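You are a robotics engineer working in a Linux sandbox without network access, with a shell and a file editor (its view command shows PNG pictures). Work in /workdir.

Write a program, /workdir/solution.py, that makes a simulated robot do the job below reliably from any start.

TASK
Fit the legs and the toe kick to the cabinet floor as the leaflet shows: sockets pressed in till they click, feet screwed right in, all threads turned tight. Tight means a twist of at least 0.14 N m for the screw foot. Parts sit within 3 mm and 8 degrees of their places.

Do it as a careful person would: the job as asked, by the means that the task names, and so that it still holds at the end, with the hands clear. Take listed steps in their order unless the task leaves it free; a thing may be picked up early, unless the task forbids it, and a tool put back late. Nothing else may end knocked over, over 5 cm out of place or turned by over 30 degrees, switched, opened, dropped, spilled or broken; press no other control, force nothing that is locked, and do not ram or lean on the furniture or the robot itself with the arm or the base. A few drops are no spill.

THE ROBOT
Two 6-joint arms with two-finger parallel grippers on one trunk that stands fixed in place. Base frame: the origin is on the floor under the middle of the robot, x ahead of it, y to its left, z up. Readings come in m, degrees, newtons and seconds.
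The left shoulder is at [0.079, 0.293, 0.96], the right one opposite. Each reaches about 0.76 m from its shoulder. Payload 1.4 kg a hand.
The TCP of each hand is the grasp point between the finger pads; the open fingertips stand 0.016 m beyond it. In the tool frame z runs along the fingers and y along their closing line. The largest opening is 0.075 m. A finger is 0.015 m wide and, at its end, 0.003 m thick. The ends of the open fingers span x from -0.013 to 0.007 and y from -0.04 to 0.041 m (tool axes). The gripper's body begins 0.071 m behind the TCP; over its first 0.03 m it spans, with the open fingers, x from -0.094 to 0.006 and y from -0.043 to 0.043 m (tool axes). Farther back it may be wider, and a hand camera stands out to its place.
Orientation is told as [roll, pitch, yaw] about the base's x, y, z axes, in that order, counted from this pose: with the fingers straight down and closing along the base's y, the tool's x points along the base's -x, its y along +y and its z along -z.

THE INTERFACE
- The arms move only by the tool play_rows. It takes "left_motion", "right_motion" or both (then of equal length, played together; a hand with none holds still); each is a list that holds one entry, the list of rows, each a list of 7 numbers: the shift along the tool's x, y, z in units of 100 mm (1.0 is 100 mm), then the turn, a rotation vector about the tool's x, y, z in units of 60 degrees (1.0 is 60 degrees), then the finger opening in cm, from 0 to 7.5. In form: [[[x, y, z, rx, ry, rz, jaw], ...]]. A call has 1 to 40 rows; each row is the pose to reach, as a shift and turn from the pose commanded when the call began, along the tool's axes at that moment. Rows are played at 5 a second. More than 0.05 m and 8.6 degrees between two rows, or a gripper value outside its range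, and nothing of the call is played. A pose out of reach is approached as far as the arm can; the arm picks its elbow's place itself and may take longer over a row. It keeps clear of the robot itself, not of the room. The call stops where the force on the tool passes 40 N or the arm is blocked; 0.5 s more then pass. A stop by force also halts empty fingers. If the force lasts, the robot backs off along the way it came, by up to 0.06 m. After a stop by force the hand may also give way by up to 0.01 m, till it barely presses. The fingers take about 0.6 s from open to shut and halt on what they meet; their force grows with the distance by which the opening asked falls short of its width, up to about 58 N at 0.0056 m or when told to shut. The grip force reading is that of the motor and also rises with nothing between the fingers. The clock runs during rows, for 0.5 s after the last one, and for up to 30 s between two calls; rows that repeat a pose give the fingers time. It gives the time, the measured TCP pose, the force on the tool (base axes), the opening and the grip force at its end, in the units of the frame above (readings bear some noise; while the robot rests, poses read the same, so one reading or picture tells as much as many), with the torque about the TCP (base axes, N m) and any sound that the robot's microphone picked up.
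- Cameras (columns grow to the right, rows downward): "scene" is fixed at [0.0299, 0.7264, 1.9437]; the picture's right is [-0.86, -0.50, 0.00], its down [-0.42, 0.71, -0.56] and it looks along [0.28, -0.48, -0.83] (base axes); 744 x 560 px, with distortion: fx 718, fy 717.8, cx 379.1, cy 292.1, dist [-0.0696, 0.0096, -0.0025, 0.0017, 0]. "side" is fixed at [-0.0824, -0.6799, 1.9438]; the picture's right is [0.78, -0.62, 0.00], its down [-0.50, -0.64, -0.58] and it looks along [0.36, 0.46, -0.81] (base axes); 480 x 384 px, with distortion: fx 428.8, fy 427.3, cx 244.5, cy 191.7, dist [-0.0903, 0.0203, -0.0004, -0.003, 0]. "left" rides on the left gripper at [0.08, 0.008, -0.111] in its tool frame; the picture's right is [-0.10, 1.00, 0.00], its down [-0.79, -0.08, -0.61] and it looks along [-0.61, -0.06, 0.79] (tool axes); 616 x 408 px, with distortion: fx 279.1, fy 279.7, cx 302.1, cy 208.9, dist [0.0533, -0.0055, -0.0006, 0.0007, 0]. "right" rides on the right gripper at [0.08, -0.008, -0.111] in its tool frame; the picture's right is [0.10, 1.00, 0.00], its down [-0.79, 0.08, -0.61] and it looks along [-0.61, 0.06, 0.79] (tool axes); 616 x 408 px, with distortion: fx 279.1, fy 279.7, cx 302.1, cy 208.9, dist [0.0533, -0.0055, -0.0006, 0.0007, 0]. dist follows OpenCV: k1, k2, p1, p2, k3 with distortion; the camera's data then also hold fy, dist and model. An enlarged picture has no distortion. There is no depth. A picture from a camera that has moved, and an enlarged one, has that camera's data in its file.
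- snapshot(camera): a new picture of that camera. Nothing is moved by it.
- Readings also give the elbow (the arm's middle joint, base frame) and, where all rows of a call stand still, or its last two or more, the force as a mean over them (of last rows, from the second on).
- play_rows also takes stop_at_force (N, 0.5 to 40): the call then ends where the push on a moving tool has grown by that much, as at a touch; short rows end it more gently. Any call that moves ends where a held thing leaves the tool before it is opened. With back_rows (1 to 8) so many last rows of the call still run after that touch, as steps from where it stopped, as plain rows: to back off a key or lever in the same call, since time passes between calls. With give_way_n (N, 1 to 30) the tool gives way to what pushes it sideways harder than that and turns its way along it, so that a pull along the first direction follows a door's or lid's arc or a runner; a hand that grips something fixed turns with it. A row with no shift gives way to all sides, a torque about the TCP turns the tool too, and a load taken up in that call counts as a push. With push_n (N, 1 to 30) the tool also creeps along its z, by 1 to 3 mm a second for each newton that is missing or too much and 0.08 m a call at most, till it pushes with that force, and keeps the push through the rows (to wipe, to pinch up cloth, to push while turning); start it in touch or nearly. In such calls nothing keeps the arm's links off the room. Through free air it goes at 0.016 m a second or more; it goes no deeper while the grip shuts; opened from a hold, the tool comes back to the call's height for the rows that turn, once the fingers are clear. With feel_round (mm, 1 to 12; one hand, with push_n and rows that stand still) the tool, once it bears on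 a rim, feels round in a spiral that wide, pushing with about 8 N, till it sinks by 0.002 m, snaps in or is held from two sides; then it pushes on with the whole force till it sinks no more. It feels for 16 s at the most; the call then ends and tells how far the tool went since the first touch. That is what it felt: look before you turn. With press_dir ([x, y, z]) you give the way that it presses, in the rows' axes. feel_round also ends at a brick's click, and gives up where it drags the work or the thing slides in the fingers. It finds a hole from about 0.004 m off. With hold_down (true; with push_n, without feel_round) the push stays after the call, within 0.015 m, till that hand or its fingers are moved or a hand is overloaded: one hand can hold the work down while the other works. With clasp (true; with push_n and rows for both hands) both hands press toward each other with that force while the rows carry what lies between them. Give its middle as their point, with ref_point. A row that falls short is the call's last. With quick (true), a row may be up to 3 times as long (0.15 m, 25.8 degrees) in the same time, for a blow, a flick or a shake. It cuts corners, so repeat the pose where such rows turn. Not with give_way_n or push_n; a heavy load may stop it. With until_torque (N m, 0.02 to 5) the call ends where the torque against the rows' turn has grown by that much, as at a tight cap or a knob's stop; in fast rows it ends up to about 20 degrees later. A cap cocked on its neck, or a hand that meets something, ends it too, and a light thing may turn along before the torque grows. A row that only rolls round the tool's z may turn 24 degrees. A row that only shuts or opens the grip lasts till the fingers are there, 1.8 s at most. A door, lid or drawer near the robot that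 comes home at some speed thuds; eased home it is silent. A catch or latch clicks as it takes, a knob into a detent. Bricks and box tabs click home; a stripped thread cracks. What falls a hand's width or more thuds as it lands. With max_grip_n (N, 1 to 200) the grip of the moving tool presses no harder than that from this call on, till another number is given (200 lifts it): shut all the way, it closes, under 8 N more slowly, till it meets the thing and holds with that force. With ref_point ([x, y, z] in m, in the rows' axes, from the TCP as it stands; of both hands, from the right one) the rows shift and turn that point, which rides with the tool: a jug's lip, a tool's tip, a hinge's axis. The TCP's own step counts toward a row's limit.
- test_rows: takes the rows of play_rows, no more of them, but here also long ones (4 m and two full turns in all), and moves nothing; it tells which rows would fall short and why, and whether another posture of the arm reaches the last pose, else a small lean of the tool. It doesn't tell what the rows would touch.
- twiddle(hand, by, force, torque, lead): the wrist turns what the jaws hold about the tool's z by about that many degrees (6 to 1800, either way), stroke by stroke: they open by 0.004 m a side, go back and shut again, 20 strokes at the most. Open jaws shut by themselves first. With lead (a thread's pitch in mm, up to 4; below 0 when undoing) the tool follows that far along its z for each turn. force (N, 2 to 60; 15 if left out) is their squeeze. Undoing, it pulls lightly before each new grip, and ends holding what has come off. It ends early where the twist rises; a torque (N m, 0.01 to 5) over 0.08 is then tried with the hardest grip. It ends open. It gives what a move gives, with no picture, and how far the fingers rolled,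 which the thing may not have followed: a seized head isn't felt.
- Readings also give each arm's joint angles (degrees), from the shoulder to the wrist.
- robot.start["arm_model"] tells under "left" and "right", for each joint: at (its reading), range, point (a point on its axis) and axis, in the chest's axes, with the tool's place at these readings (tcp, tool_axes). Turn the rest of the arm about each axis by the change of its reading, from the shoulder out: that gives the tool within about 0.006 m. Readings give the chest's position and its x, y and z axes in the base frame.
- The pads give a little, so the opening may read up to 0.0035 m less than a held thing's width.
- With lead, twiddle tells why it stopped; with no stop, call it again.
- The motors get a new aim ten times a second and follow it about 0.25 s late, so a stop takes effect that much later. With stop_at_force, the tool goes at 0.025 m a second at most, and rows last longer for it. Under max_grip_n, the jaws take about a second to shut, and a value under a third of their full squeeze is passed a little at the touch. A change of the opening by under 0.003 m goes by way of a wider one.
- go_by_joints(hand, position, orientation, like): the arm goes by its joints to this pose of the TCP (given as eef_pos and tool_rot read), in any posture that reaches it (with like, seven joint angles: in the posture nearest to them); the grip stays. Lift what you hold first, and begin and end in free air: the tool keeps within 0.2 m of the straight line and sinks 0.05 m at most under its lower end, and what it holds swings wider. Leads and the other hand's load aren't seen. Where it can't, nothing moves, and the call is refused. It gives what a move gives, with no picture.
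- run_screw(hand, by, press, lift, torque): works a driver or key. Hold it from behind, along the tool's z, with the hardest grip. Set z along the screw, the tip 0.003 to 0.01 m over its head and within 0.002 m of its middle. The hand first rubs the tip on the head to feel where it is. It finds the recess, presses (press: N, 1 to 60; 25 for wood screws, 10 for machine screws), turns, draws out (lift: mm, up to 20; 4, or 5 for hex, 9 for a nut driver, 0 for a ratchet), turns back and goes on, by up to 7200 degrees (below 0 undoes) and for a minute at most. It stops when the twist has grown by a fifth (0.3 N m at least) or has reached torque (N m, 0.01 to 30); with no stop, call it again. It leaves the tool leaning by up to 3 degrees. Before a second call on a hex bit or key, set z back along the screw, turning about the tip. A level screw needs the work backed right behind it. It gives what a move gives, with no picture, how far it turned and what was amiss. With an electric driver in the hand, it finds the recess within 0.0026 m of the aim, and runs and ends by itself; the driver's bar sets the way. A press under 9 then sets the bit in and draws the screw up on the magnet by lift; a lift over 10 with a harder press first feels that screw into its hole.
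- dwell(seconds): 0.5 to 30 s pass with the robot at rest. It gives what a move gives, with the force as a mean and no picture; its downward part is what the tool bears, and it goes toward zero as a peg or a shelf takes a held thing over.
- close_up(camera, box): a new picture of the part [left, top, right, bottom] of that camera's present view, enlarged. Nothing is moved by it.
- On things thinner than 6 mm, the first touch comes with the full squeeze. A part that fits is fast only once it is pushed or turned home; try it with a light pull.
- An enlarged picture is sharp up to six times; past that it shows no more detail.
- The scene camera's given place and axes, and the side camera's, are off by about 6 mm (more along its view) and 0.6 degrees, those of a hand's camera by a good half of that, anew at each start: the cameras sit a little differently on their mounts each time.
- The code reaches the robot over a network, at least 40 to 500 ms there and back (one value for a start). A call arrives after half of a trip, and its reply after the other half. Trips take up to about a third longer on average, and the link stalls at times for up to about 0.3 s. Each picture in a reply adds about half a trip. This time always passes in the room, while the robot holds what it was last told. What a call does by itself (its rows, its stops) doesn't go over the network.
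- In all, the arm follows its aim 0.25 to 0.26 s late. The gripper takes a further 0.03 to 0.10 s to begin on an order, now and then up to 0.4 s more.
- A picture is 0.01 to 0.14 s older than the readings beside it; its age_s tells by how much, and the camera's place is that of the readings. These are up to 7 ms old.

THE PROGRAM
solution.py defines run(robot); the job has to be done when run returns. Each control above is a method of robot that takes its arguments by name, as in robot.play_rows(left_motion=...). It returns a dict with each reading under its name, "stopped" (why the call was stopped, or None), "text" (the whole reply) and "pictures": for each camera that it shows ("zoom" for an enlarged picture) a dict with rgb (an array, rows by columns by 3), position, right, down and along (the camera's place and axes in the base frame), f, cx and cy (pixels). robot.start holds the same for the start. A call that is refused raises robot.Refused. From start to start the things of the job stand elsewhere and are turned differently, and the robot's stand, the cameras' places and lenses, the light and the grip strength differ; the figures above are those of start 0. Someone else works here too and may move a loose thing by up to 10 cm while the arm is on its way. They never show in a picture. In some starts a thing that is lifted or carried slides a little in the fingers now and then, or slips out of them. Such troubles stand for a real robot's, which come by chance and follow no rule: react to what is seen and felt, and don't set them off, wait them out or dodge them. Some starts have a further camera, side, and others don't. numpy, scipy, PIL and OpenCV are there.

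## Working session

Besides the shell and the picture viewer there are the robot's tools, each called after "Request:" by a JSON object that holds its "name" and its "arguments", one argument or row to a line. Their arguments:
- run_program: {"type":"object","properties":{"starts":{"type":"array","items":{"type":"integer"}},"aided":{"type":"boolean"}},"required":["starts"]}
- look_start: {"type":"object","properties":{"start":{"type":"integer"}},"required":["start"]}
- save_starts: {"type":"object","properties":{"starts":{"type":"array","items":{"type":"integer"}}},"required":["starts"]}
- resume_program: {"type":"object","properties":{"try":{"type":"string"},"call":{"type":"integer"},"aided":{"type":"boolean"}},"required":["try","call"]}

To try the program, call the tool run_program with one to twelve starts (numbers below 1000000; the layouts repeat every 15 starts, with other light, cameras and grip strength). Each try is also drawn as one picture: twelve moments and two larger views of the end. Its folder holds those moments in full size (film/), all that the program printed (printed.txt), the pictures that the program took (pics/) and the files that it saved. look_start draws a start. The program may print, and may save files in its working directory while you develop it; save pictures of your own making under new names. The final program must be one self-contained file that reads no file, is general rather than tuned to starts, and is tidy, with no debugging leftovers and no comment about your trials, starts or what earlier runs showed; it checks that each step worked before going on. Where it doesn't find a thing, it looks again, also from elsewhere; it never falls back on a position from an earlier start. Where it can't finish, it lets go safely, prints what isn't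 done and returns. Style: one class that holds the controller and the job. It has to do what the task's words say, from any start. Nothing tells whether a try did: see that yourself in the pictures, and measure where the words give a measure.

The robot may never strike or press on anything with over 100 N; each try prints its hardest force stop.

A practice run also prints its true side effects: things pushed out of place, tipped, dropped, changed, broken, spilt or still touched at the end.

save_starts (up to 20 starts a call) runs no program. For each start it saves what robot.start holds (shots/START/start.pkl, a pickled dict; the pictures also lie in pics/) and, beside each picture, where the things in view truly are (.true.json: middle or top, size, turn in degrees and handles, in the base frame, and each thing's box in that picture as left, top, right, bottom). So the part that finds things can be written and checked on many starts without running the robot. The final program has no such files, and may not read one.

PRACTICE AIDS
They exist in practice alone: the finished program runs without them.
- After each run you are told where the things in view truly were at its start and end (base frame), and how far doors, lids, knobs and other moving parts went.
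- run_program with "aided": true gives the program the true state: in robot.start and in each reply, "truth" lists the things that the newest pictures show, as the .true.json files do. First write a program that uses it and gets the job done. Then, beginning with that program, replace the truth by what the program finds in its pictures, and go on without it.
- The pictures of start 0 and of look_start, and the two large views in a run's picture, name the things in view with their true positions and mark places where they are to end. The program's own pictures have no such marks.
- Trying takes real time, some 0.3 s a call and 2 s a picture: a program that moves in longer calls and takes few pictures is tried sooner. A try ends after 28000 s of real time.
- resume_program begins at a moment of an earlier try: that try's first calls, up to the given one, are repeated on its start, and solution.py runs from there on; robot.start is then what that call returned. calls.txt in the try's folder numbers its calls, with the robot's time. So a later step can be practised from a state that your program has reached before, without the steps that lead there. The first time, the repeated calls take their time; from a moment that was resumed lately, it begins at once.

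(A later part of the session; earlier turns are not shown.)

Request:
{"name": "run_program", "arguments": {
  "starts": [30,31,32,33,34,35,36,38,39,40,41,42],
  "aided": true
}}

```text
start 30: the program ran to its end; ended at 703 s after 375 calls; force stops 0; side effects: none; picture: runs/028_start30/film.png
truly, at the start (base frame, m): leg tube middle [0.417, 0.432, 0.785], turned -178.0 degrees; leg tube middle [0.335, 0.312, 0.785], turned 158.0 degrees; leg tube middle [0.5, 0.156, 0.775], turned 9.0 degrees; leg tube middle [0.65, 0.239, 0.785], turned -56.0 degrees; toe kick clip middle [0.569, -0.467, 0.749], turned 17.0 degrees; toe kick clip middle [0.766, -0.366, 0.749], turned -111.0 degrees; toe kick middle [0.638, -0.019, 0.796], turned -87.0 degrees; leg socket middle [0.329, -0.257, 0.758], turned -100.0 degrees; screw foot middle [0.422, -0.265, 0.767], turned -83.0 degrees; leg socket middle [0.335, 0.223, 0.758], turned -62.0 degrees; screw foot middle [0.629, -0.268, 0.761], turned -59.0 degrees; leg socket middle [0.327, -0.362, 0.758], turned -79.0 degrees; screw foot middle [0.433, -0.447, 0.761], turned -29.0 degrees; leg socket middle [0.32, 0.435, 0.758], turned 139.0 degrees; screw foot middle [0.322, -0.464, 0.761], turned 142.0 degrees; holder block middle [0.475, 0.29, 0.752], turned -90.0 degrees
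truly, at the end (base frame, m): leg tube middle [0.417, 0.432, 0.785], turned -178.0 degrees; leg tube middle [0.335, 0.312, 0.785], turned 158.0 degrees; leg tube middle [0.5, 0.156, 0.775], turned 9.0 degrees; leg tube middle [0.65, 0.239, 0.785], turned -56.0 degrees; toe kick clip middle [0.594, -0.318, 0.749], turned 176.0 degrees; toe kick clip middle [0.766, -0.366, 0.749], turned -111.0 degrees; toe kick middle [0.638, -0.019, 0.796], turned -87.0 degrees; leg socket middle [0.496, -0.007, 0.776], turned -1.0 degrees; screw foot middle [0.422, -0.265, 0.767], turned -83.0 degrees; leg socket middle [0.335, 0.223, 0.758], turned -62.0 degrees; screw foot middle [0.629, -0.268, 0.761], turned -59.0 degrees; leg socket middle [0.375, -0.02, 0.776], turned 90.0 degrees; screw foot middle [0.433, -0.447, 0.761], turned -29.0 degrees; leg socket middle [0.32, 0.435, 0.758], turned 139.0 degrees; screw foot middle [0.322, -0.464, 0.761], turned 142.0 degrees; blue lead middle [0.359, 0.58, 0.743]
drop clip
  clip true [(([ 136., -235.,   19.]), 90)] found [(([ 132., -232.,   23.]), 89)] n17 10min
  clip true [(([ 136., -235.,   19.]), 90)] found [(([ 132., -232.,   23.]), 89)] n17 10min
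  plan None
  clip true [(([ 139., -252.,   19.]), 90)] found [(([ 136., -248.,   22.]), 88)] n17 15min
  plan None
  clip true [(([ 143., -295.,   19.]), 90)] found [(([ 140., -291.,   22.]), 89)] n17 18min
  plan None
  clip true [(([ 134., -288.,   19.]), 90)] found [(([ 131., -285.,   23.]), 87)] n17 22min
  plan None
  clip true [(([ 148., -294.,    9.]), 180)] found [(([ 147., -289.,   10.]), 0)] n17 24min
  recovered
drop socket
  socket true [(([ -85., -290.,   26.]), 145)] found [(([ -85., -296.,   25.]), 144)] n17 28min
  socket true [(([ -85., -290.,   26.]), 145)] found [(([ -85., -296.,   25.]), 144)] n17 28min
  plan None
  socket true [(([ -83., -288.,   19.]), 179)] found [(([ -85., -296.,   25.]), 144), (([-75.,  -1.,  41.]), 0)] n17 29min
  plan 67
  trouble the socket isn't where it was seen
  socket true [(([50., 17., 36.]), 180)] found [(([-75.,  -1.,  41.]), 0), (([48., 14., 33.]), 180)] n17 32min
  recovered

start 31: the program ran to its end; ended at 546 s after 188 calls; force stops 0; side effects: legs foot2 on the floor; picture: runs/028_start31/film.png
truly, at the start (base frame, m): leg tube middle [0.381, 0.374, 0.785], turned -94.0 degrees; leg tube middle [0.327, 0.367, 0.785], turned 7.0 degrees; leg tube middle [0.574, 0.223, 0.785], turned 175.0 degrees; leg tube middle [0.532, 0.164, 0.785], turned -171.0 degrees; toe kick clip middle [0.703, -0.497, 0.749], turned 161.0 degrees; toe kick clip middle [0.616, -0.446, 0.749], turned -1.0 degrees; toe kick middle [0.622, -0.068, 0.796], turned -91.0 degrees; leg socket middle [0.277, -0.309, 0.758], turned -94.0 degrees; screw foot middle [0.389, -0.302, 0.767], turned -92.0 degrees; leg socket middle [0.285, 0.183, 0.758], turned 7.0 degrees; screw foot middle [0.43, -0.504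, 0.761], turned -1.0 degrees; leg socket middle [0.268, -0.403, 0.758], turned 86.0 degrees; screw foot middle [0.603, -0.338, 0.761], turned 154.0 degrees; leg socket middle [0.277, 0.269, 0.758], turned -78.0 degrees; screw foot middle [0.347, -0.503, 0.761], turned 42.0 degrees; holder block middle [0.425, 0.24, 0.752], turned -90.0 degrees
truly, at the end (base frame, m): leg tube middle [0.381, 0.374, 0.785], turned -94.0 degrees; leg tube middle [0.327, 0.367, 0.785], turned 7.0 degrees; leg tube middle [0.574, 0.223, 0.785], turned 175.0 degrees; leg tube middle [0.532, 0.164, 0.785], turned -171.0 degrees; toe kick clip middle [0.703, -0.497, 0.749], turned 161.0 degrees; toe kick clip middle [0.616, -0.446, 0.749], turned -1.0 degrees; toe kick middle [0.622, -0.068, 0.796], turned -91.0 degrees; leg socket middle [0.277, -0.309, 0.758], turned -94.0 degrees; screw foot middle [0.389, -0.302, 0.767], turned -92.0 degrees; leg socket middle [0.285, 0.183, 0.758], turned 7.0 degrees; screw foot middle [0.444, -0.533, 0.021], turned 67.0 degrees; leg socket middle [0.268, -0.403, 0.758], turned 86.0 degrees; screw foot middle [0.603, -0.338, 0.761], turned 154.0 degrees; leg socket middle [0.277, 0.269, 0.758], turned -78.0 degrees; screw foot middle [0.347, -0.503, 0.761], turned 42.0 degrees; holder block middle [0.432, -0.349, 0.752], turned -92.0 degrees
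drop foot
  foot true [(([  42., -452., -719.]), 180)] found [(([185.,   1.,  19.]), 135)] n17 25min
  foot true [(([  42., -452., -719.]), 180)] found [(([185.,   1.,  19.]), 135)] n17 25min
  plan 30
  trouble the fingers didn't close on the foot
  foot true [(([  42., -452., -719.]), 180)] found [(([191.,  29.,  20.]), 123)] n17 33min
  plan 35
  trouble the foot isn't where it was seen
  foot true [(([  42., -452., -719.]), 180)] found [(([173., -26.,  27.]), 43)] n17 39min

start 32: the program ran to its end; ended at 742 s after 412 calls; force stops 0; side effects: none; picture: runs/028_start32/film.png
truly, at the start (base frame, m): leg tube middle [0.651, 0.087, 0.785], turned 50.0 degrees; leg tube middle [0.529, 0.349, 0.785], turned 47.0 degrees; leg tube middle [0.253, 0.206, 0.785], turned -112.0 degrees; leg tube middle [0.682, 0.164, 0.785], turned -117.0 degrees; toe kick clip middle [0.603, -0.398, 0.749], turned -136.0 degrees; toe kick clip middle [0.31, -0.559, 0.749], turned 91.0 degrees; toe kick middle [0.611, -0.134, 0.796], turned -100.0 degrees; leg socket middle [0.238, -0.392, 0.758], turned 20.0 degrees; screw foot middle [0.583, -0.512, 0.761], turned 40.0 degrees; leg socket middle [0.286, 0.134, 0.758], turned -112.0 degrees; screw foot middle [0.326, -0.385, 0.761], turned -137.0 degrees; leg socket middle [0.28, -0.475, 0.758], turned -90.0 degrees; screw foot middle [0.44, -0.556, 0.761], turned 76.0 degrees; leg socket middle [0.411, 0.355, 0.758], turned 67.0 degrees; screw foot middle [0.47, -0.475, 0.767], turned -90.0 degrees; holder block middle [0.425, -0.43, 0.752], turned -90.0 degrees
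truly, at the end (base frame, m): leg tube middle [0.651, 0.087, 0.785], turned 50.0 degrees; leg tube middle [0.529, 0.349, 0.785], turned 47.0 degrees; leg tube middle [0.253, 0.206, 0.785], turned -112.0 degrees; leg tube middle [0.682, 0.164, 0.785], turned -117.0 degrees; toe kick clip middle [0.603, -0.398, 0.749], turned -136.0 degrees; toe kick clip middle [0.328, -0.221, 0.767], turned 93.0 degrees; toe kick middle [0.611, -0.134, 0.796], turned -100.0 degrees; leg socket middle [0.236, -0.393, 0.758], turned 23.0 degrees; screw foot middle [0.583, -0.512, 0.761], turned 40.0 degrees; leg socket middle [0.286, 0.134, 0.758], turned -112.0 degrees; screw foot middle [0.282, -0.416, 0.76], turned 18.0 degrees; leg socket middle [0.329, -0.099, 0.782], turned 60.0 degrees; screw foot middle [0.44, -0.556, 0.761], turned 76.0 degrees; leg socket middle [0.411, 0.355, 0.758], turned 67.0 degrees; screw foot middle [0.47, -0.475, 0.767], turned -90.0 degrees; blue lead middle [0.309, 0.48, 0.743]
drop clip
  clip true [(([ -67., -165.,   27.]), 0)] found [(([ -80., -157.,   28.]), 0)] n17 7min
  clip true [(([ -68., -152.,   27.]), 0)] found [(([ -81., -145.,   27.]), 0)] n17 8min
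  clip true [(([ -76., -132.,   27.]), 0)] found [(([ -89., -121.,   27.]), 0)] n17 10min
  clip true [(([ -76., -132.,   27.]), 0)] found [(([ -89., -121.,   27.]), 0)] n17 10min
  recovered
drop socket
  socket true [(([ -85., -226.,   24.]), 108)] found [(([ -90., -221.,   24.]), 106)] n17 13min
  socket true [(([-108., -243.,   24.]), 108)] found [(([-110., -237.,   23.]), 107)] n17 21min
  socket true [(([ -79., -209.,   19.]), 180)] found [(([ -84., -200.,   15.]), 180)] n17 26min
  socket true [(([ -79., -209.,   19.]), 180)] found [(([ -84., -200.,   15.]), 180)] n17 26min
  plan 48
  socket true [(([ 37., 277.,  48.]), 108)] found [(([ 29., 285.,  48.]), 109)] n17 27min
  plan 39
  socket true [(([-64.,  14.,  42.]), 108)] found [(([-73.,  20.,  42.]), 107)] n17 28min
  plan 31
  socket true [(([ 44., 282.,  48.]), 108)] found [(([ 32., 291.,  51.]), 107)] n17 29min
  plan 21
  socket true [(([-64.,  13.,  42.]), 108)] found [(([-73.,  18.,  42.]), 107)] n17 30min
  plan 31
  socket true [(([ 43., 280.,  48.]), 108)] found [(([ 31., 290.,  51.]), 107)] n17 30min
  plan 20

start 33: the program ran to its end; ended at 554 s after 303 calls; force stops 0; side effects: none; picture: runs/028_start33/film.png
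truly, at the start (base frame, m): leg tube middle [0.688, 0.192, 0.757], turned -117.0 degrees; leg tube middle [0.663, 0.142, 0.785], turned 146.0 degrees; leg tube middle [0.516, 0.421, 0.785], turned -70.0 degrees; leg tube middle [0.565, 0.246, 0.757], turned 120.0 degrees; toe kick clip middle [0.583, -0.291, 0.749], turned -165.0 degrees; toe kick clip middle [0.615, -0.394, 0.749], turned 148.0 degrees; toe kick middle [0.579, -0.02, 0.796], turned -90.0 degrees; leg socket middle [0.304, -0.248, 0.758], turned 86.0 degrees; screw foot middle [0.398, -0.264, 0.767], turned -85.0 degrees; leg socket middle [0.255, 0.25, 0.758], turned 41.0 degrees; screw foot middle [0.246, -0.452, 0.761], turned 72.0 degrees; leg socket middle [0.3, -0.329, 0.758], turned -124.0 degrees; screw foot middle [0.488, -0.256, 0.767], turned -85.0 degrees; leg socket middle [0.389, 0.412, 0.758], turned 126.0 degrees; screw foot middle [0.467, -0.454, 0.761], turned 0.0 degrees; holder block middle [0.447, -0.305, 0.752], turned -85.0 degrees
truly, at the end (base frame, m): leg tube middle [0.688, 0.192, 0.757], turned -117.0 degrees; leg tube middle [0.663, 0.142, 0.785], turned 146.0 degrees; leg tube middle [0.516, 0.421, 0.785], turned -70.0 degrees; leg tube middle [0.565, 0.246, 0.757], turned 120.0 degrees; toe kick clip middle [0.495, -0.169, 0.767], turned 171.0 degrees; toe kick clip middle [0.615, -0.394, 0.749], turned 148.0 degrees; toe kick middle [0.578, -0.02, 0.796], turned -90.0 degrees; leg socket middle [0.304, -0.248, 0.758], turned 86.0 degrees; screw foot middle [0.398, -0.264, 0.767], turned -85.0 degrees; leg socket middle [0.404, 0.049, 0.776], turned -91.0 degrees; screw foot middle [0.246, -0.452, 0.761], turned 72.0 degrees; leg socket middle [0.3, -0.329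, 0.758], turned -124.0 degrees; screw foot middle [0.488, -0.256, 0.767], turned -85.0 degrees; leg socket middle [0.389, 0.412, 0.758], turned 126.0 degrees; screw foot middle [0.467, -0.454, 0.761], turned 0.0 degrees; blue lead middle [0.309, 0.58, 0.743]
drop clip
  clip true [(([ 110., -161.,   27.]), 0)] found [(([ 104., -165.,   27.]), 0)] n17 9min
  clip true [(([ 118., -155.,   27.]), 0)] found [(([ 114., -158.,   27.]), 0)] n17 11min
  clip true [(([ 105., -153.,   27.]), 0)] found [(([  96., -156.,   26.]), 0)] n17 13min
  clip true [(([ 105., -153.,   27.]), 0)] found [(([  96., -156.,   26.]), 0)] n17 13min
  recovered
drop socket
  socket true [(([-147.,  341.,   24.]), 108)] found [(([-151.,  344.,   23.]), 107)] n17 19min
  socket true [(([-111.,  302.,   19.]), 180)] found [(([-119.,  307.,   15.]), 180)] n17 25min
  socket true [(([-111.,  302.,   19.]), 180)] found [(([-119.,  307.,   15.]), 180)] n17 25min
  plan 54
  socket true [(([ 9., 69., 42.]), 108)] found [(([-1., 77., 41.]), 109)] n17 26min
  plan 31
  socket true [(([ 32., 279.,  48.]), 108)] found [(([ 20., 284.,  49.]), 106)] n17 27min
  plan 27
  socket true [(([13., 65., 36.]), 0)] found [(([ 4., 70., 41.]), 0)] n17 28min
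  recovered

start 34: the program ran to its end; ended at 490 s after 232 calls; force stops 0; side effects: none; picture: runs/028_start34/film.png
truly, at the start (base frame, m): leg tube middle [0.441, 0.36, 0.785], turned 9.0 degrees; leg tube middle [0.716, 0.162, 0.785], turned 109.0 degrees; leg tube middle [0.447, 0.419, 0.785], turned -121.0 degrees; leg tube middle [0.528, 0.142, 0.785], turned 176.0 degrees; toe kick clip middle [0.747, -0.292, 0.749], turned -91.0 degrees; toe kick clip middle [0.529, -0.516, 0.749], turned 88.0 degrees; toe kick middle [0.679, -0.07, 0.796], turned -90.0 degrees; leg socket middle [0.362, -0.318, 0.758], turned 90.0 degrees; screw foot middle [0.413, -0.398, 0.76], turned -91.0 degrees; leg socket middle [0.357, 0.168, 0.758], turned -116.0 degrees; screw foot middle [0.686, -0.377, 0.761], turned -28.0 degrees; leg socket middle [0.404, -0.513, 0.758], turned 151.0 degrees; screw foot middle [0.622, -0.526, 0.761], turned -90.0 degrees; leg socket middle [0.356, 0.267, 0.758], turned -176.0 degrees; screw foot middle [0.352, -0.401, 0.761], turned -168.0 degrees; holder block middle [0.525, 0.24, 0.752], turned -90.0 degrees
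truly, at the end (base frame, m): leg tube middle [0.441, 0.36, 0.785], turned 9.0 degrees; leg tube middle [0.716, 0.162, 0.785], turned 109.0 degrees; leg tube middle [0.447, 0.419, 0.785], turned -121.0 degrees; leg tube middle [0.528, 0.142, 0.785], turned 176.0 degrees; toe kick clip middle [0.747, -0.292, 0.749], turned -91.0 degrees; toe kick clip middle [0.579, -0.206, 0.767], turned 115.0 degrees; toe kick middle [0.679, -0.07, 0.796], turned -90.0 degrees; leg socket middle [0.362, -0.318, 0.758], turned 90.0 degrees; screw foot middle [0.413, -0.398, 0.76], turned -91.0 degrees; leg socket middle [0.387, 0.113, 0.774], turned -138.0 degrees; screw foot middle [0.686, -0.377, 0.761], turned -28.0 degrees; leg socket middle [0.404, -0.513, 0.758], turned 151.0 degrees; screw foot middle [0.622, -0.526, 0.761], turned -90.0 degrees; leg socket middle [0.356, 0.267, 0.758], turned -176.0 degrees; screw foot middle [0.352, -0.401, 0.761], turned -168.0 degrees; blue lead middle [0.409, 0.53, 0.743]
drop clip
  clip true [(([  83., -150.,   27.]), 0)] found [(([  70., -155.,   27.]), 0)] n17 10min
  clip true [(([  93., -144.,   27.]), 0)] found [(([  81., -151.,   28.]), 0)] n17 11min
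  clip true [(([  85., -132.,   27.]), 0)] found [(([  73., -140.,   28.]), 0)] n17 12min
  clip true [(([  85., -132.,   27.]), 0)] found [(([  73., -140.,   28.]), 0)] n17 12min
  recovered
drop socket
  socket true [(([-107.,  187.,   34.]), 42)] found [(([-121.,  192.,   29.]), 43)] n17 27min
socket trouble the socket isn't where it was seen

start 35: the program ran to its end; ended at 528 s after 327 calls; force stops 0; side effects: none; picture: runs/028_start35/film.png
truly, at the start (base frame, m): leg tube middle [0.373, 0.399, 0.785], turned 103.0 degrees; leg tube middle [0.294, 0.396, 0.785], turned -15.0 degrees; leg tube middle [0.575, 0.17, 0.785], turned 124.0 degrees; leg tube middle [0.641, 0.196, 0.785], turned 138.0 degrees; toe kick clip middle [0.534, -0.395, 0.749], turned 5.0 degrees; toe kick clip middle [0.667, -0.401, 0.749], turned -166.0 degrees; toe kick middle [0.607, -0.115, 0.796], turned -90.0 degrees; leg socket middle [0.241, -0.321, 0.758], turned -59.0 degrees; screw foot middle [0.37, -0.32, 0.767], turned -91.0 degrees; leg socket middle [0.285, 0.176, 0.758], turned -63.0 degrees; screw foot middle [0.244, -0.509, 0.761], turned -158.0 degrees; leg socket middle [0.256, -0.427, 0.758], turned -90.0 degrees; screw foot middle [0.46, -0.321, 0.767], turned -91.0 degrees; leg socket middle [0.283, 0.309, 0.758], turned 64.0 degrees; screw foot middle [0.377, -0.512, 0.761], turned -124.0 degrees; holder block middle [0.414, -0.366, 0.752], turned -91.0 degrees
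truly, at the end (base frame, m): leg tube middle [0.444, 0.403, 0.757], turned 93.0 degrees; leg tube middle [0.351, 0.341, 0.757], turned -74.0 degrees; leg tube middle [0.575, 0.17, 0.785], turned 124.0 degrees; leg tube middle [0.641, 0.196, 0.785], turned 138.0 degrees; toe kick clip middle [0.473, -0.202, 0.767], turned 128.0 degrees; toe kick clip middle [0.667, -0.401, 0.749], turned -166.0 degrees; toe kick middle [0.607, -0.115, 0.796], turned -90.0 degrees; leg socket middle [0.241, -0.321, 0.758], turned -59.0 degrees; screw foot middle [0.37, -0.32, 0.767], turned -91.0 degrees; leg socket middle [0.298, 0.176, 0.758], turned -62.0 degrees; screw foot middle [0.265, -0.53, 0.761], turned -155.0 degrees; leg socket middle [0.256, -0.427, 0.758], turned -90.0 degrees; screw foot middle [0.46, -0.321, 0.767], turned -91.0 degrees; leg socket middle [0.399, 0.007, 0.776], turned 0.0 degrees; screw foot middle [0.377, -0.512, 0.761], turned -124.0 degrees; blue lead middle [0.309, 0.53, 0.743]
drop clip
  clip true [(([ 150., -218.,    9.]), 180)] found [(([ 174., -213.,   10.]), 0)] n17 8min
  clip true [(([  64., -139.,   27.]), 180)] found [(([  86., -134.,   28.]), 0)] n17 10min
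  clip true [(([  60., -132.,   27.]), 180)] found [(([  81., -127.,   27.]), 0)] n17 11min
  clip true [(([  60., -132.,   27.]), 180)] found [(([  81., -127.,   27.]), 0)] n17 11min
  recovered
drop socket
  socket true [(([-168.,  493.,   24.]), 108)] found [(([-161.,  489.,   22.]), 108)] n17 17min
  socket true [(([-183.,  287.,   19.]), 180)] found [(([-171.,  285.,   15.]), 180)] n17 23min
  socket true [(([-183.,  287.,   19.]), 180)] found [(([-171.,  285.,   15.]), 180)] n17 23min
  plan 64
  socket true [(([ 13., 285.,  48.]), 108)] found [(([ 28., 286.,  49.]), 105)] n17 24min
  plan 35
  socket true [(([-12.,  78.,  36.]), 0)] found [(([-0., 75., 40.]), 0)] n17 25min
  recovered
flip foot
foot no flip to 180
  foot true [(([ -9., -30.,  45.]), 93)] found [(([ -3., -36.,  44.]), 94)] n17 27min
  plan 6
  foot true [(([-150., -458.,   21.]), 0)] found [(([-134., -463.,   35.]), 0)] n17 28min
  recovered

start 36: the program ran to its end; ended at 561 s after 285 calls; force stops 0; side effects: none; picture: runs/028_start36/film.png
truly, at the start (base frame, m): leg tube middle [0.339, 0.527, 0.785], turned 160.0 degrees; leg tube middle [0.664, 0.224, 0.785], turned -120.0 degrees; leg tube middle [0.547, 0.482, 0.757], turned 156.0 degrees; leg tube middle [0.467, 0.283, 0.791], turned -99.0 degrees; toe kick clip middle [0.559, -0.203, 0.749], turned 76.0 degrees; toe kick clip middle [0.684, -0.349, 0.749], turned 109.0 degrees; toe kick middle [0.579, 0.03, 0.796], turned -90.0 degrees; leg socket middle [0.263, -0.319, 0.758], turned -127.0 degrees; screw foot middle [0.658, -0.189, 0.761], turned 137.0 degrees; leg socket middle [0.269, 0.282, 0.758], turned -178.0 degrees; screw foot middle [0.573, -0.305, 0.761], turned 22.0 degrees; leg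 socket middle [0.26, -0.404, 0.758], turned -168.0 degrees; screw foot middle [0.657, 0.007, 0.761], turned -50.0 degrees; leg socket middle [0.268, 0.432, 0.758], turned -80.0 degrees; screw foot middle [0.485, -0.423, 0.761], turned 87.0 degrees; holder block middle [0.425, -0.28, 0.752], turned -90.0 degrees
truly, at the end (base frame, m): leg tube middle [0.339, 0.527, 0.785], turned 160.0 degrees; leg tube middle [0.664, 0.224, 0.785], turned -120.0 degrees; leg tube middle [0.547, 0.482, 0.757], turned 156.0 degrees; leg tube middle [0.467, 0.283, 0.791], turned -99.0 degrees; toe kick clip middle [0.547, -0.161, 0.749], turned 157.0 degrees; toe kick clip middle [0.684, -0.349, 0.749], turned 109.0 degrees; toe kick middle [0.578, 0.029, 0.796], turned -89.0 degrees; leg socket middle [0.568, -0.419, 0.758], turned -90.0 degrees; screw foot middle [0.658, -0.189, 0.761], turned 137.0 degrees; leg socket middle [0.269, 0.282, 0.758], turned -178.0 degrees; screw foot middle [0.573, -0.305, 0.761], turned 22.0 degrees; leg socket middle [0.26, -0.404, 0.758], turned -168.0 degrees; screw foot middle [0.657, 0.007, 0.761], turned -50.0 degrees; leg socket middle [0.268, 0.432, 0.758], turned -80.0 degrees; screw foot middle [0.397, 0.027, 0.779], turned 131.0 degrees; blue lead middle [0.309, 0.63, 0.743]
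flip foot
foot trouble the foot isn't where it was seen
drop clip
  clip true [(([ 131., -165.,   18.]), 34)] found [(([ 130., -176.,   19.]), 36)] n17 14min
  clip true [(([ 131., -165.,   18.]), 34)] found [(([ 130., -176.,   19.]), 36)] n17 14min
  plan None
  clip true [(([ 144., -185.,    9.]), 0)] found [(([ 146., -199.,   10.]), 0)] n17 16min
  recovered
drop socket
  socket true [(([ -95., -278.,   24.]), 108)] found [(([ -86., -284.,   22.]), 107)] n17 21min
  socket true [(([ -95., -278.,   24.]), 108)] found [(([ -86., -284.,   22.]), 107)] n17 21min
  plan None
  socket true [(([ -95., -278.,   24.]), 108)] found [(([ -86., -284.,   22.]), 107)] n17 23min
  plan 44
  socket true [(([  22., -274.,   48.]), 108)] found [(([  29., -285.,   49.]), 107)] n17 24min
  plan 25
  socket true [(([ 163., -443.,   18.]), 0)] found [(([ 170., -450.,   26.]), 0)] n17 25min
  recovered

start 38: the program ran to its end; ended at 829 s after 431 calls; force stops 0; side effects: none; picture: runs/028_start38/film.png
truly, at the start (base frame, m): leg tube middle [0.485, 0.517, 0.785], turned -68.0 degrees; leg tube middle [0.304, 0.512, 0.785], turned 38.0 degrees; leg tube middle [0.666, 0.34, 0.785], turned 170.0 degrees; leg tube middle [0.421, 0.533, 0.785], turned 103.0 degrees; toe kick clip middle [0.709, -0.015, 0.749], turned 179.0 degrees; toe kick clip middle [0.702, -0.199, 0.749], turned -177.0 degrees; toe kick middle [0.631, 0.078, 0.796], turned -94.0 degrees; leg socket middle [0.313, -0.192, 0.758], turned 38.0 degrees; screw foot middle [0.572, -0.353, 0.761], turned 37.0 degrees; leg socket middle [0.32, 0.331, 0.758], turned -113.0 degrees; screw foot middle [0.435, -0.25, 0.767], turned -95.0 degrees; leg socket middle [0.314, -0.299, 0.758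], turned -171.0 degrees; screw foot middle [0.588, -0.228, 0.759], turned -125.0 degrees; leg socket middle [0.312, 0.427, 0.758], turned -82.0 degrees; screw foot middle [0.434, -0.357, 0.761], turned 178.0 degrees; holder block middle [0.475, 0.39, 0.752], turned -90.0 degrees
truly, at the end (base frame, m): leg tube middle [0.485, 0.517, 0.785], turned -68.0 degrees; leg tube middle [0.304, 0.512, 0.785], turned 38.0 degrees; leg tube middle [0.666, 0.34, 0.785], turned 170.0 degrees; leg tube middle [0.421, 0.533, 0.785], turned 103.0 degrees; toe kick clip middle [0.709, -0.015, 0.749], turned 179.0 degrees; toe kick clip middle [0.697, -0.209, 0.749], turned 107.0 degrees; toe kick middle [0.631, 0.078, 0.796], turned -94.0 degrees; leg socket middle [0.313, -0.192, 0.758], turned 38.0 degrees; screw foot middle [0.569, -0.356, 0.76], turned 45.0 degrees; leg socket middle [0.313, 0.333, 0.758], turned -102.0 degrees; screw foot middle [0.435, -0.25, 0.767], turned -95.0 degrees; leg socket middle [0.314, -0.299, 0.758], turned -171.0 degrees; screw foot middle [0.588, -0.228, 0.759], turned -125.0 degrees; leg socket middle [0.45, 0.155, 0.776], turned -179.0 degrees; screw foot middle [0.295, -0.381, 0.761], turned -121.0 degrees; blue lead middle [0.359, 0.68, 0.743]
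flip foot
  foot true [] found [(([221., 375.,  10.]), 180)] n17 10min
  plan 33
  foot true [(([ 147., -427.,   21.]), 0)] found [(([227., 373.,  10.]), 179)] n17 11min
  plan 32
  foot true [(([ 147., -427.,   21.]), 0)] found [(([-79.,   7.,  40.]), 96)] n17 12min
  plan 8
  foot true [(([ 147., -427.,   21.]), 0)] found [(([-150., -464.,   32.]), 0)] n17 13min
  recovered
drop clip
  clip true [(([282., -88.,   9.]), 0)] found [(([ 255., -269.,    5.]), 87)] n17 17min
  clip true [(([282., -88.,   9.]), 0)] found [(([ 255., -269.,    5.]), 87)] n17 17min
  plan None
  trouble the clip isn't where it was seen
  clip true [(([282., -88.,   9.]), 0)] found [(([ 255., -269.,   14.]), 84)] n17 20min
  plan None
  trouble the clip isn't where it was seen
  clip true [(([282., -88.,   9.]), 0)] found [(([ 240., -272.,   22.]), 89)] n17 23min
  plan None
  clip true [(([282., -88.,   9.]), 0)] found [(([ 241., -292.,    9.]), 0)] n17 25min
  recovered
drop socket
  socket true [(([-113., -268.,   18.]), 0)] found [(([-100.,  318.,   22.]), 0)] n17 26min
  socket true [(([-113., -268.,   18.]), 0)] found [(([-78., 278.,  23.]), 107)] n17 29min
  socket true [(([-113., -268.,   18.]), 0)] found [(([-78., 278.,  23.]), 107)] n17 29min
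  plan 47
  socket true [(([-113., -268.,   18.]), 0)] found [(([-74.,  -0.,  42.]), 108)] n17 30min
  plan 21
  socket true [(([-113., -268.,   18.]), 0)] found [(([ 0., 77., 42.]), 0)] n17 31min
  recovered

start 39: the program ran to its end; ended at 567 s after 385 calls; force stops 0; side effects: none; picture: runs/028_start39/film.png
truly, at the start (base frame, m): leg tube middle [0.277, 0.327, 0.785], turned -105.0 degrees; leg tube middle [0.444, 0.191, 0.791], turned -89.0 degrees; leg tube middle [0.325, 0.264, 0.785], turned 69.0 degrees; leg tube middle [0.567, 0.357, 0.785], turned -14.0 degrees; toe kick clip middle [0.722, -0.235, 0.749], turned -171.0 degrees; toe kick clip middle [0.382, -0.511, 0.749], turned -54.0 degrees; toe kick middle [0.645, -0.109, 0.796], turned -88.0 degrees; leg socket middle [0.285, -0.293, 0.758], turned 91.0 degrees; screw foot middle [0.368, -0.314, 0.761], turned -155.0 degrees; leg socket middle [0.346, 0.171, 0.758], turned -106.0 degrees; screw foot middle [0.632, -0.376, 0.761], turned -3.0 degrees; leg socket middle [0.315, -0.419, 0.758], turned -100.0 degrees; screw foot middle [0.491, -0.515, 0.761], turned 180.0 degrees; leg socket middle [0.409, 0.39, 0.758], turned -23.0 degrees; screw foot middle [0.764, -0.487, 0.761], turned 107.0 degrees; holder block middle [0.489, 0.236, 0.752], turned -89.0 degrees
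truly, at the end (base frame, m): leg tube middle [0.277, 0.327, 0.785], turned -105.0 degrees; leg tube middle [0.444, 0.191, 0.791], turned -89.0 degrees; leg tube middle [0.325, 0.264, 0.785], turned 69.0 degrees; leg tube middle [0.567, 0.357, 0.785], turned -14.0 degrees; toe kick clip middle [0.722, -0.235, 0.749], turned -171.0 degrees; toe kick clip middle [0.305, -0.311, 0.749], turned -103.0 degrees; toe kick middle [0.645, -0.109, 0.796], turned -88.0 degrees; leg socket middle [0.447, -0.071, 0.776], turned 90.0 degrees; screw foot middle [0.342, -0.424, 0.761], turned -171.0 degrees; leg socket middle [0.346, 0.171, 0.758], turned -106.0 degrees; screw foot middle [0.632, -0.376, 0.761], turned -3.0 degrees; leg socket middle [0.359, -0.217, 0.776], turned -98.0 degrees; screw foot middle [0.491, -0.515, 0.761], turned 180.0 degrees; leg socket middle [0.409, 0.39, 0.758], turned -23.0 degrees; screw foot middle [0.764, -0.487, 0.761], turned 107.0 degrees; blue lead middle [0.359, 0.53, 0.743]
drop clip
  clip true [(([ -86., -193.,   18.]), 35)] found [(([ -67., -190.,   24.]), 35)] n17 9min
  clip true [(([ -86., -193.,   18.]), 35)] found [(([ -67., -190.,   24.]), 35)] n17 9min
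  plan None
  clip true [(([ -71., -202.,    9.]), 0)] found [(([ -56., -205.,    9.]), 0)] n17 11min
  plan None
  clip true [(([ -71., -202.,    9.]), 0)] found [(([ -56., -205.,    9.]), 0)] n17 12min
  plan None
  clip true [(([-100., -204.,    9.]), 0)] found [(([ -85., -207.,    9.]), 0)] n17 14min
  plan None
  clip true [(([-100., -204.,    9.]), 0)] found [(([ -85., -207.,    9.]), 0)] n17 15min
  plan None
  clip true [(([-149., -238.,    9.]), 0)] found [(([-136., -243.,    8.]), 0)] n17 17min
  recovered
drop socket
  socket true [(([-123., -303.,   18.]), 0)] found [(([-117., -306.,   22.]), 0)] n17 19min
  socket true [(([-102., -151.,   36.]), 0)] found [(([ -95., -154.,   41.]), 0)] n17 21min
  socket true [(([ -95., -144.,   36.]), 0)] found [(([ -87., -146.,   41.]), 0)] n17 22min
  socket true [(([ -95., -144.,   36.]), 0)] found [(([ -87., -146.,   41.]), 0)] n17 22min
  recovered
flip foot
foot no flip to 180
  foot true [(([  21., -296.,   51.]), 93)] found [(([  19., -301.,   52.]), 94)] n17 24min
  plan 7
  foot true [(([-112., -351.,   21.]), 0)] found [(([-106., -357.,   33.]), 0)] n17 25min
  recovered

start 40: the program ran to its end; ended at 736 s after 361 calls; force stops 0; side effects: none; picture: runs/028_start40/film.png
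truly, at the start (base frame, m): leg tube middle [0.351, 0.421, 0.785], turned 176.0 degrees; leg tube middle [0.467, 0.415, 0.785], turned 122.0 degrees; leg tube middle [0.492, 0.197, 0.785], turned 89.0 degrees; leg tube middle [0.552, 0.202, 0.785], turned 56.0 degrees; toe kick clip middle [0.515, -0.288, 0.749], turned -140.0 degrees; toe kick clip middle [0.612, -0.203, 0.749], turned -40.0 degrees; toe kick middle [0.534, -0.036, 0.796], turned -94.0 degrees; leg socket middle [0.235, -0.253, 0.758], turned -120.0 degrees; screw foot middle [0.198, -0.467, 0.761], turned 79.0 degrees; leg socket middle [0.233, 0.237, 0.758], turned 149.0 degrees; screw foot middle [0.386, -0.463, 0.761], turned -74.0 degrees; leg socket middle [0.228, -0.382, 0.758], turned 31.0 degrees; screw foot middle [0.542, -0.443, 0.761], turned 176.0 degrees; leg socket middle [0.227, 0.388, 0.758], turned 96.0 degrees; screw foot middle [0.667, -0.319, 0.761], turned -72.0 degrees; holder block middle [0.375, -0.33, 0.752], turned -90.0 degrees
truly, at the end (base frame, m): leg tube middle [0.351, 0.421, 0.785], turned 176.0 degrees; leg tube middle [0.467, 0.415, 0.785], turned 122.0 degrees; leg tube middle [0.492, 0.197, 0.785], turned 89.0 degrees; leg tube middle [0.552, 0.202, 0.785], turned 56.0 degrees; toe kick clip middle [0.487, -0.248, 0.749], turned -128.0 degrees; toe kick clip middle [0.612, -0.203, 0.749], turned -40.0 degrees; toe kick middle [0.534, -0.036, 0.796], turned -91.0 degrees; leg socket middle [0.235, -0.253, 0.758], turned -120.0 degrees; screw foot middle [0.38, 0.272, 0.791], turned 147.0 degrees; leg socket middle [0.427, 0.014, 0.776], turned 90.0 degrees; screw foot middle [0.385, -0.478, 0.76], turned -59.0 degrees; leg socket middle [0.228, -0.382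, 0.758], turned 31.0 degrees; screw foot middle [0.542, -0.443, 0.761], turned 176.0 degrees; leg socket middle [0.227, 0.388, 0.758], turned 96.0 degrees; screw foot middle [0.667, -0.319, 0.761], turned -72.0 degrees; holder block middle [0.376, -0.328, 0.752], turned -89.0 degrees
flip foot
foot trouble the fingers didn't close on the foot
drop clip
  clip true [(([ 112., -201.,   19.]), 90)] found [(([ 120., -197.,   22.]), 90)] n17 19min
  clip true [(([ 112., -201.,   19.]), 90)] found [(([ 120., -197.,   22.]), 90)] n17 19min
  plan None
  clip true [(([ 139., -226.,   19.]), 90)] found [(([ 148., -222.,   22.]), 90)] n17 24min
  plan None
  clip true [(([ 137., -235.,    9.]), 0)] found [(([ 145., -233.,    9.]), 0)] n17 26min
  recovered
drop socket
  socket true [(([-74., 238.,  19.]), 179)] found [(([-75., 244.,  16.]), 178)] n17 32min
  socket true [(([-74., 238.,  19.]), 179)] found [(([-75., 244.,  16.]), 178)] n17 32min
  plan 76
  socket true [(([ 1., 70., 36.]), 180)] found [(([ 2., 74., 32.]), 180)] n17 33min
  plan 47
  socket true [(([  30., -288.,   48.]), 108)] found [(([  32., -287.,   50.]), 107)] n17 33min
  plan 28
  socket true [(([80., 28., 36.]), 0)] found [(([78., 34., 40.]), 0)] n17 34min
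  recovered

start 41: the program ran to its end; ended at 889 s after 524 calls; force stops 0; side effects: none; picture: runs/028_start41/film.png
truly, at the start (base frame, m): leg tube middle [0.291, 0.298, 0.785], turned -147.0 degrees; leg tube middle [0.653, 0.213, 0.785], turned -20.0 degrees; leg tube middle [0.446, 0.439, 0.785], turned 160.0 degrees; leg tube middle [0.582, 0.247, 0.785], turned -141.0 degrees; toe kick clip middle [0.661, -0.108, 0.749], turned -68.0 degrees; toe kick clip middle [0.61, -0.455, 0.749], turned 152.0 degrees; toe kick middle [0.578, -0.018, 0.796], turned -88.0 degrees; leg socket middle [0.272, -0.254, 0.758], turned -69.0 degrees; screw foot middle [0.324, -0.478, 0.761], turned 52.0 degrees; leg socket middle [0.275, 0.222, 0.758], turned -68.0 degrees; screw foot middle [0.71, -0.37, 0.761], turned 105.0 degrees; leg socket middle [0.267, -0.344, 0.758], turned 100.0 degrees; screw foot middle [0.214, -0.462, 0.761], turned -102.0 degrees; leg socket middle [0.292, 0.378, 0.758], turned 53.0 degrees; screw foot middle [0.578, -0.32, 0.761], turned -175.0 degrees; holder block middle [0.425, -0.33, 0.752], turned -90.0 degrees
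truly, at the end (base frame, m): leg tube middle [0.291, 0.298, 0.785], turned -147.0 degrees; leg tube middle [0.653, 0.213, 0.785], turned -20.0 degrees; leg tube middle [0.446, 0.439, 0.785], turned 160.0 degrees; leg tube middle [0.582, 0.247, 0.785], turned -141.0 degrees; toe kick clip middle [0.661, -0.108, 0.749], turned -68.0 degrees; toe kick clip middle [0.591, -0.233, 0.749], turned 76.0 degrees; toe kick middle [0.577, -0.018, 0.796], turned -87.0 degrees; leg socket middle [0.311, -0.136, 0.776], turned -124.0 degrees; screw foot middle [0.324, -0.478, 0.761], turned 52.0 degrees; leg socket middle [0.275, 0.222, 0.758], turned -68.0 degrees; screw foot middle [0.71, -0.37, 0.761], turned 105.0 degrees; leg socket middle [0.267, -0.344, 0.758], turned 100.0 degrees; screw foot middle [0.386, -0.005, 0.779], turned 163.0 degrees; leg socket middle [0.292, 0.378, 0.758], turned 53.0 degrees; screw foot middle [0.578, -0.32, 0.761], turned -175.0 degrees; blue lead middle [0.309, 0.58, 0.743]
drop clip
  clip true [(([ 173., -219.,    9.]), 180)] found [(([ 172., -229.,   10.]), 0)] n17 7min
  clip true [(([ 197., -211.,    9.]), 0)] found [(([ 185., -211.,    9.]), 0)] n17 9min
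clip trouble the hand didn't get down to the clip
drop socket
  socket true [(([ -97., -158.,   36.]), 0)] found [(([-101., -159.,   40.]), 0)] n17 11min
  socket true [(([-120., -119.,   36.]), 0)] found [(([-123., -120.,   40.]), 0)] n17 13min
  socket true [(([ -83., -114.,   36.]), 0)] found [(([ -87., -116.,   40.]), 0)] n17 14min
  socket true [(([ -83., -114.,   36.]), 0)] found [(([ -87., -116.,   40.]), 0)] n17 14min
  recovered
flip foot
  foot true [(([-4., 11., 39.]), 180)] found [(([-8.,  9., 27.]), 180)] n17 18min
  plan 32
  trouble the fingers didn't close on the foot
  foot true [(([-6., 13., 39.]), 180)] found [(([-10.,  11.,  27.]), 180)] n17 23min
  plan 32
  trouble the fingers didn't close on the foot
  foot true [(([-7., 14., 39.]), 180)] found [(([-11.,  12.,  27.]), 180)] n17 27min
  plan 31
  trouble the fingers didn't close on the foot
  foot true [(([-7., 16., 39.]), 180)] found [(([-11.,  14.,  27.]), 180)] n17 30min
  plan 32
  trouble the fingers didn't close on the foot
  foot true [(([-7., 17., 39.]), 180)] found [(([-11.,  16.,  27.]), 180)] n17 33min
  plan 32
  trouble the fingers didn't close on the foot
  foot true [(([-8., 17., 39.]), 180)] found [(([-12.,  16.,  28.]), 180)] n17 35min
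  plan 33
  trouble the fingers didn't close on the foot

start 42: the program ran to its end; ended at 560 s after 291 calls; force stops 0; side effects: none; picture: runs/028_start42/film.png
truly, at the start (base frame, m): leg tube middle [0.393, 0.347, 0.785], turned 83.0 degrees; leg tube middle [0.579, 0.334, 0.785], turned 157.0 degrees; leg tube middle [0.686, 0.128, 0.785], turned 17.0 degrees; leg tube middle [0.737, 0.21, 0.785], turned 7.0 degrees; toe kick clip middle [0.653, -0.451, 0.749], turned -6.0 degrees; toe kick clip middle [0.637, -0.547, 0.749], turned -59.0 degrees; toe kick middle [0.702, -0.192, 0.796], turned -107.0 degrees; leg socket middle [0.385, -0.349, 0.758], turned -101.0 degrees; screw foot middle [0.741, -0.514, 0.761], turned 45.0 degrees; leg socket middle [0.391, 0.168, 0.758], turned -41.0 degrees; screw foot middle [0.473, -0.36, 0.767], turned 17.0 degrees; leg socket middle [0.363, -0.462, 0.758], turned -95.0 degrees; screw foot middle [0.564, -0.355, 0.767], turned -86.0 degrees; leg socket middle [0.381, 0.259, 0.758], turned 51.0 degrees; screw foot middle [0.42, -0.557, 0.761], turned 113.0 degrees; holder block middle [0.525, 0.19, 0.752], turned -90.0 degrees
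truly, at the end (base frame, m): leg tube middle [0.393, 0.347, 0.785], turned 83.0 degrees; leg tube middle [0.579, 0.334, 0.785], turned 157.0 degrees; leg tube middle [0.686, 0.128, 0.785], turned 17.0 degrees; leg tube middle [0.737, 0.21, 0.785], turned 7.0 degrees; toe kick clip middle [0.658, -0.454, 0.749], turned -10.0 degrees; toe kick clip middle [0.62, -0.363, 0.749], turned 1.0 degrees; toe kick middle [0.361, -0.12, 0.808], turned -90.0 degrees; leg socket middle [0.385, -0.349, 0.758], turned -101.0 degrees; screw foot middle [0.741, -0.514, 0.761], turned 45.0 degrees; leg socket middle [0.391, 0.168, 0.758], turned -41.0 degrees; screw foot middle [0.473, -0.36, 0.767], turned 17.0 degrees; leg socket middle [0.363, -0.462, 0.758], turned -95.0 degrees; screw foot middle [0.564, -0.355, 0.767], turned -86.0 degrees; leg socket middle [0.381, 0.259, 0.758], turned 51.0 degrees; screw foot middle [0.494, -0.573, 0.761], turned 113.0 degrees; blue lead middle [0.409, 0.48, 0.743]
flip socket
socket no fetch
  socket true [(([-125.,  375.,   18.]), 0)] found [(([-115.,  383.,   25.]), 1)] n17 7min
  recovered
drop clip
  clip true [(([ 122., -304.,    9.]), 0)] found [(([ 132., -291.,    9.]), 0)] n17 9min
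  clip true [(([ 122., -304.,    9.]), 0)] found [(([ 132., -291.,    9.]), 0)] n17 9min
  plan None
  clip true [(([ 122., -304.,    9.]), 0)] found [(([ 132., -291.,    9.]), 0)] n17 11min
  plan None
  clip true [(([ 114., -247.,    9.]), 0)] found [(([ 123., -235.,    8.]), 0)] n17 12min
  plan None
  trouble no clip can be brought to its place
  clip true [(([ 114., -247.,    9.]), 0)] found [(([ 123., -235.,    8.]), 0)] n17 14min
  plan None
  trouble no clip can be brought to its place
  clip true [(([ 114., -247.,    9.]), 0)] found [(([ 141., -291.,   17.]), 23)] n17 19min
  plan 37
  trouble the clip isn't where it was seen
  clip true [(([ 114., -247.,    9.]), 0)] found [] n16 23min
drop foot
foot trouble the foot isn't where it was seen
```

```bash
cd /workdir; grep -n "GRASP\|TROUBLE" runs/028_start41/log.txt | tail -22 | cut -c1-200; n=$(grep -n "TROUBLE.*close on the foot\|GRASP.*foot" runs/028_start41/log.txt | sed -n 3p | cut -d: -f1); sed -n "$n,+14p" runs/028_start41/log.txt | cut -c1-250
```

```text
72:#62 105.7 GRASP right clip [ 210. -445.   15.] pitch 25 joints [-18.  67.  50.  41. -11. -33.]
83:#71 116.9 GRASP dropped clip [ 111. -207.  167.]
104:#89 142.3 GRASP right clip [ 175. -231.   14.] pitch 10 joints [ 6. 66. 50. 58. 12. 69.]
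114:#97 153.2 GRASP dropped clip [ 124. -175.  109.]
138:#118 181.6 GRASP right clip [ 188. -213.   12.] pitch 15 joints [ 9. 68. 46. 59. 17. 68.]
166:#141 213.7 GRASP right socket [-125. -234.   22.] pitch 0 joints [ 16.  17. 139.  23.   3.  -5.]
175:#148 221.8 GRASP dropped socket [ -97. -167.  115.]
199:#169 248.4 GRASP right socket [-101. -160.   39.] pitch 0 joints [ 28.  22. 125.  32.   3.  11.]
209:#176 257.3 GRASP dropped socket [ -91. -144.  154.]
230:#194 280.7 GRASP right socket [-125. -121.   40.] pitch 0 joints [ 42.  21. 125.  32.   3. -15.]
239:#201 289.1 GRASP dropped socket [ -80. -120.  134.]
263:#224 320.7 GRASP right foot [-184. -446.   34.] pitch 40 joints [-58.  52. 100.  66.  -7.  14.]
289:#244 359.4 GRASP left foot [ 28. 285.  52.] pitch 36 joints [ 12.  62.  67.  75.  25. -41.]
335:#281 411.3 GRASP right foot [-9. 10. 27.] pitch 50 joints [ 47.  28. 134. -32.  15.  12.]
383:#326 507.1 GRASP right foot [-11.  12.  27.] pitch 50 joints [ 35.  30. 128. -22. -27. -27.]
432:#371 601.0 GRASP right foot [-11.  13.  27.] pitch 50 joints [ 52.  29. 129. -24.  30.  26.]
484:#419 694.6 GRASP right foot [-12.  14.  27.] pitch 50 joints [ 48.  28. 133. -32.  15.  12.]
534:#465 781.5 GRASP right foot [-11.  16.  26.] pitch 50 joints [ 47.  28. 133. -32.  14.  11.]
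584:#512 870.9 GRASP right foot [-13.  16.  27.] pitch 50 joints [ 35.  30. 127. -22. -27. -27.]
#281 411.3 GRASP right foot [-9. 10. 27.] pitch 50 joints [ 47.  28. 134. -32.  15.  12.]
#282 412.3     r move<close_on 2 tcp [-14.9   6.2  80. ] off [-0.9 -0.9 -0.1 -0.1  0.1  0. ] F [-1.1 -1.6  2.6] T [-0.05  0.09  0.07] gap 42.2 0.1 q [ 47  21 133 -25  15  12] e [ 0.09  0.46  0.02 -0.23  0.08  0.07]
#283 413.7     r move<close_on 4 tcp [-13.9   6.4  49.6] off [ 0.1 -0.7  1.   0.   0.1  0. ] F [0.5 0.4 2.2] T [-0.04  0.02 -0.05] gap 42.2 0.1 q [ 47  27 134 -32  15  12] e [ 0.19  0.67  0.01 -0.41  0.27  0.13]
#284 415.1     r set_gap<close_on 1 tcp [-11.7   8.3  51.7] off [ 2.2  1.2  3.2  0.7 -0.7 -0.1] F [-0.2 -1.   1.2] T [0.02 0.01 0.01] gap 32.2 54.6 q [ 47  27 134 -33  15  12] e [ 0.16  0.6  -0.11  0.79  0.04  0.08]
#285 416.1     r set_gap<close_on 1 tcp [-11.9   8.1  51.3] off [ 2.1  1.   2.8  0.7 -0.7 -0.1] F [-0.3 -0.9  0.2] T [ 0.01 -0.02  0.  ] gap 42.0 0.0 q [ 47  28 134 -33  15  12] e [ 0.15  0.55 -0.17  0.89 -0.05  0.01]
#286 417.1     r move<close_on 2 tcp [-13.    7.   50.2] off [ 1.  -0.1 -1.4  0.3 -0.3 -0.1] F [0.6 0.  0.3] T [-0.02 -0.05 -0.02] gap 42.2 0.3 q [ 47  27 134 -33  15  12] e [ 0.16 -0.04 -0.17  0.85  0.03  0.03]
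#287 417.9     r settle<close_on 1 tcp [-13.3   6.3  50. ] off [ 0.7 -0.8 -1.6 -0.1  0.1 -0.2] F [-1.6 -0.5 -3.5] T [ 0.01 -0.13 -0.01] gap 42.2 0.5 q [ 47  27 133 -32  15  12] e [ 0.2  -0.27 -0.03  0.68 -0.11 -0.03]
#288 418.7     r settle<close_on 1 tcp [-14.5   7.   50.1] off [-0.5 -0.1 -1.5 -0.3  0.2  0.1] F [ 1.  -0.5 -0.7] T [ 0.01 -0.02  0.01] gap 42.0 0.0 q [ 47  27 133 -31  15  12] e [ 0.07 -0.39  0.15  0.28 -0.12  0.06]
#289 420.2     r set_gap<close_on 1 tcp [-14.6   8.1  52.3] off [-0.7  0.9  0.7 -0.1  0.1  0.2] F [ 0.9  0.2 -0.3] T [-0.01 -0.03  0.01] gap 32.4 55.1 q [ 47  27 133 -31  15  12] e [ 0.02 -0.02  0.11  0.22  0.11  0.04]
#290 421.1     r set_gap<close_on 1 tcp [-15.8   7.3  51.5] off [-1.9  0.2 -0.1 -0.3  0.3  0.2] F [-0.1  0.9 -0.3] T [-0.02  0.01  0.02] gap 41.3 0.1 q [ 47  27 133 -31  15  12] e [-0.05  0.03  0.04 -0.12  0.01 -0.03]
#291 421.9     r let_go<again 1 tcp [-15.8   7.3  51.5] off [ 0.4 -0.4 -0.1 -0.  -0.  -0.1] F [0.4 1.1 0.3] T [-0.03  0.03 -0.01] gap 41.3 0.1 q [ 47  27 133 -31  15  12] e [0. 0. 0. 0. 0. 0.]
#292 422.7     r set_gap<let_go 1 tcp [-15.8   7.3  51.5] off [ 0.4 -0.4 -0.1 -0.  -0.  -0.1] F [-0.1  0.5 -0.9] T [-0.01  0.03 -0.03] gap 41.3 0.1 q [ 47  27 133 -31  15  12] e [0. 0. 0. 0. 0. 0.]
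#293 424.9     r let_go<again 8 tcp [-17.    8.3 175.2] off [-0.1 -1.6 -4.9 -0.3  0.3  0.1] F [ 0.2  0.3 -1.8] T [ 0.03 -0.01  0.  ] gap 41.3 0.1 q [ 47   7 123   0  15  12] e [ 0.26 -0.37 -0.57  0.58  0.31  0.25]
#294 425.7     l renew_order<survey 0 tcp [-232.5  506.2  249.8] off [ 0.8  0.3 -1.2 -0.1  0.  -0.2] F [ 0.8  1.  -0.5] T [ 0.02  0.01 -0.01] gap 42.0 0.0 q [ 62 -12 112  70   0   0] e [ 0.08 -0.22 -0.08  0.2  -0.   -0.02]
#295 431.1     r travel<park 24 tcp [-396.2 -480.7  249.2] off [-0.  -0.4 -2.5  0.4  0.1  0.2] F [ 0.9 -1.7  0.6] T [-0.01  0.03 -0.01] gap 41.3 0.1 q [-110  -12  112   70    0    0] e [-0.16 -0.4  -0.24  0.24 -0.19  0.04]
```

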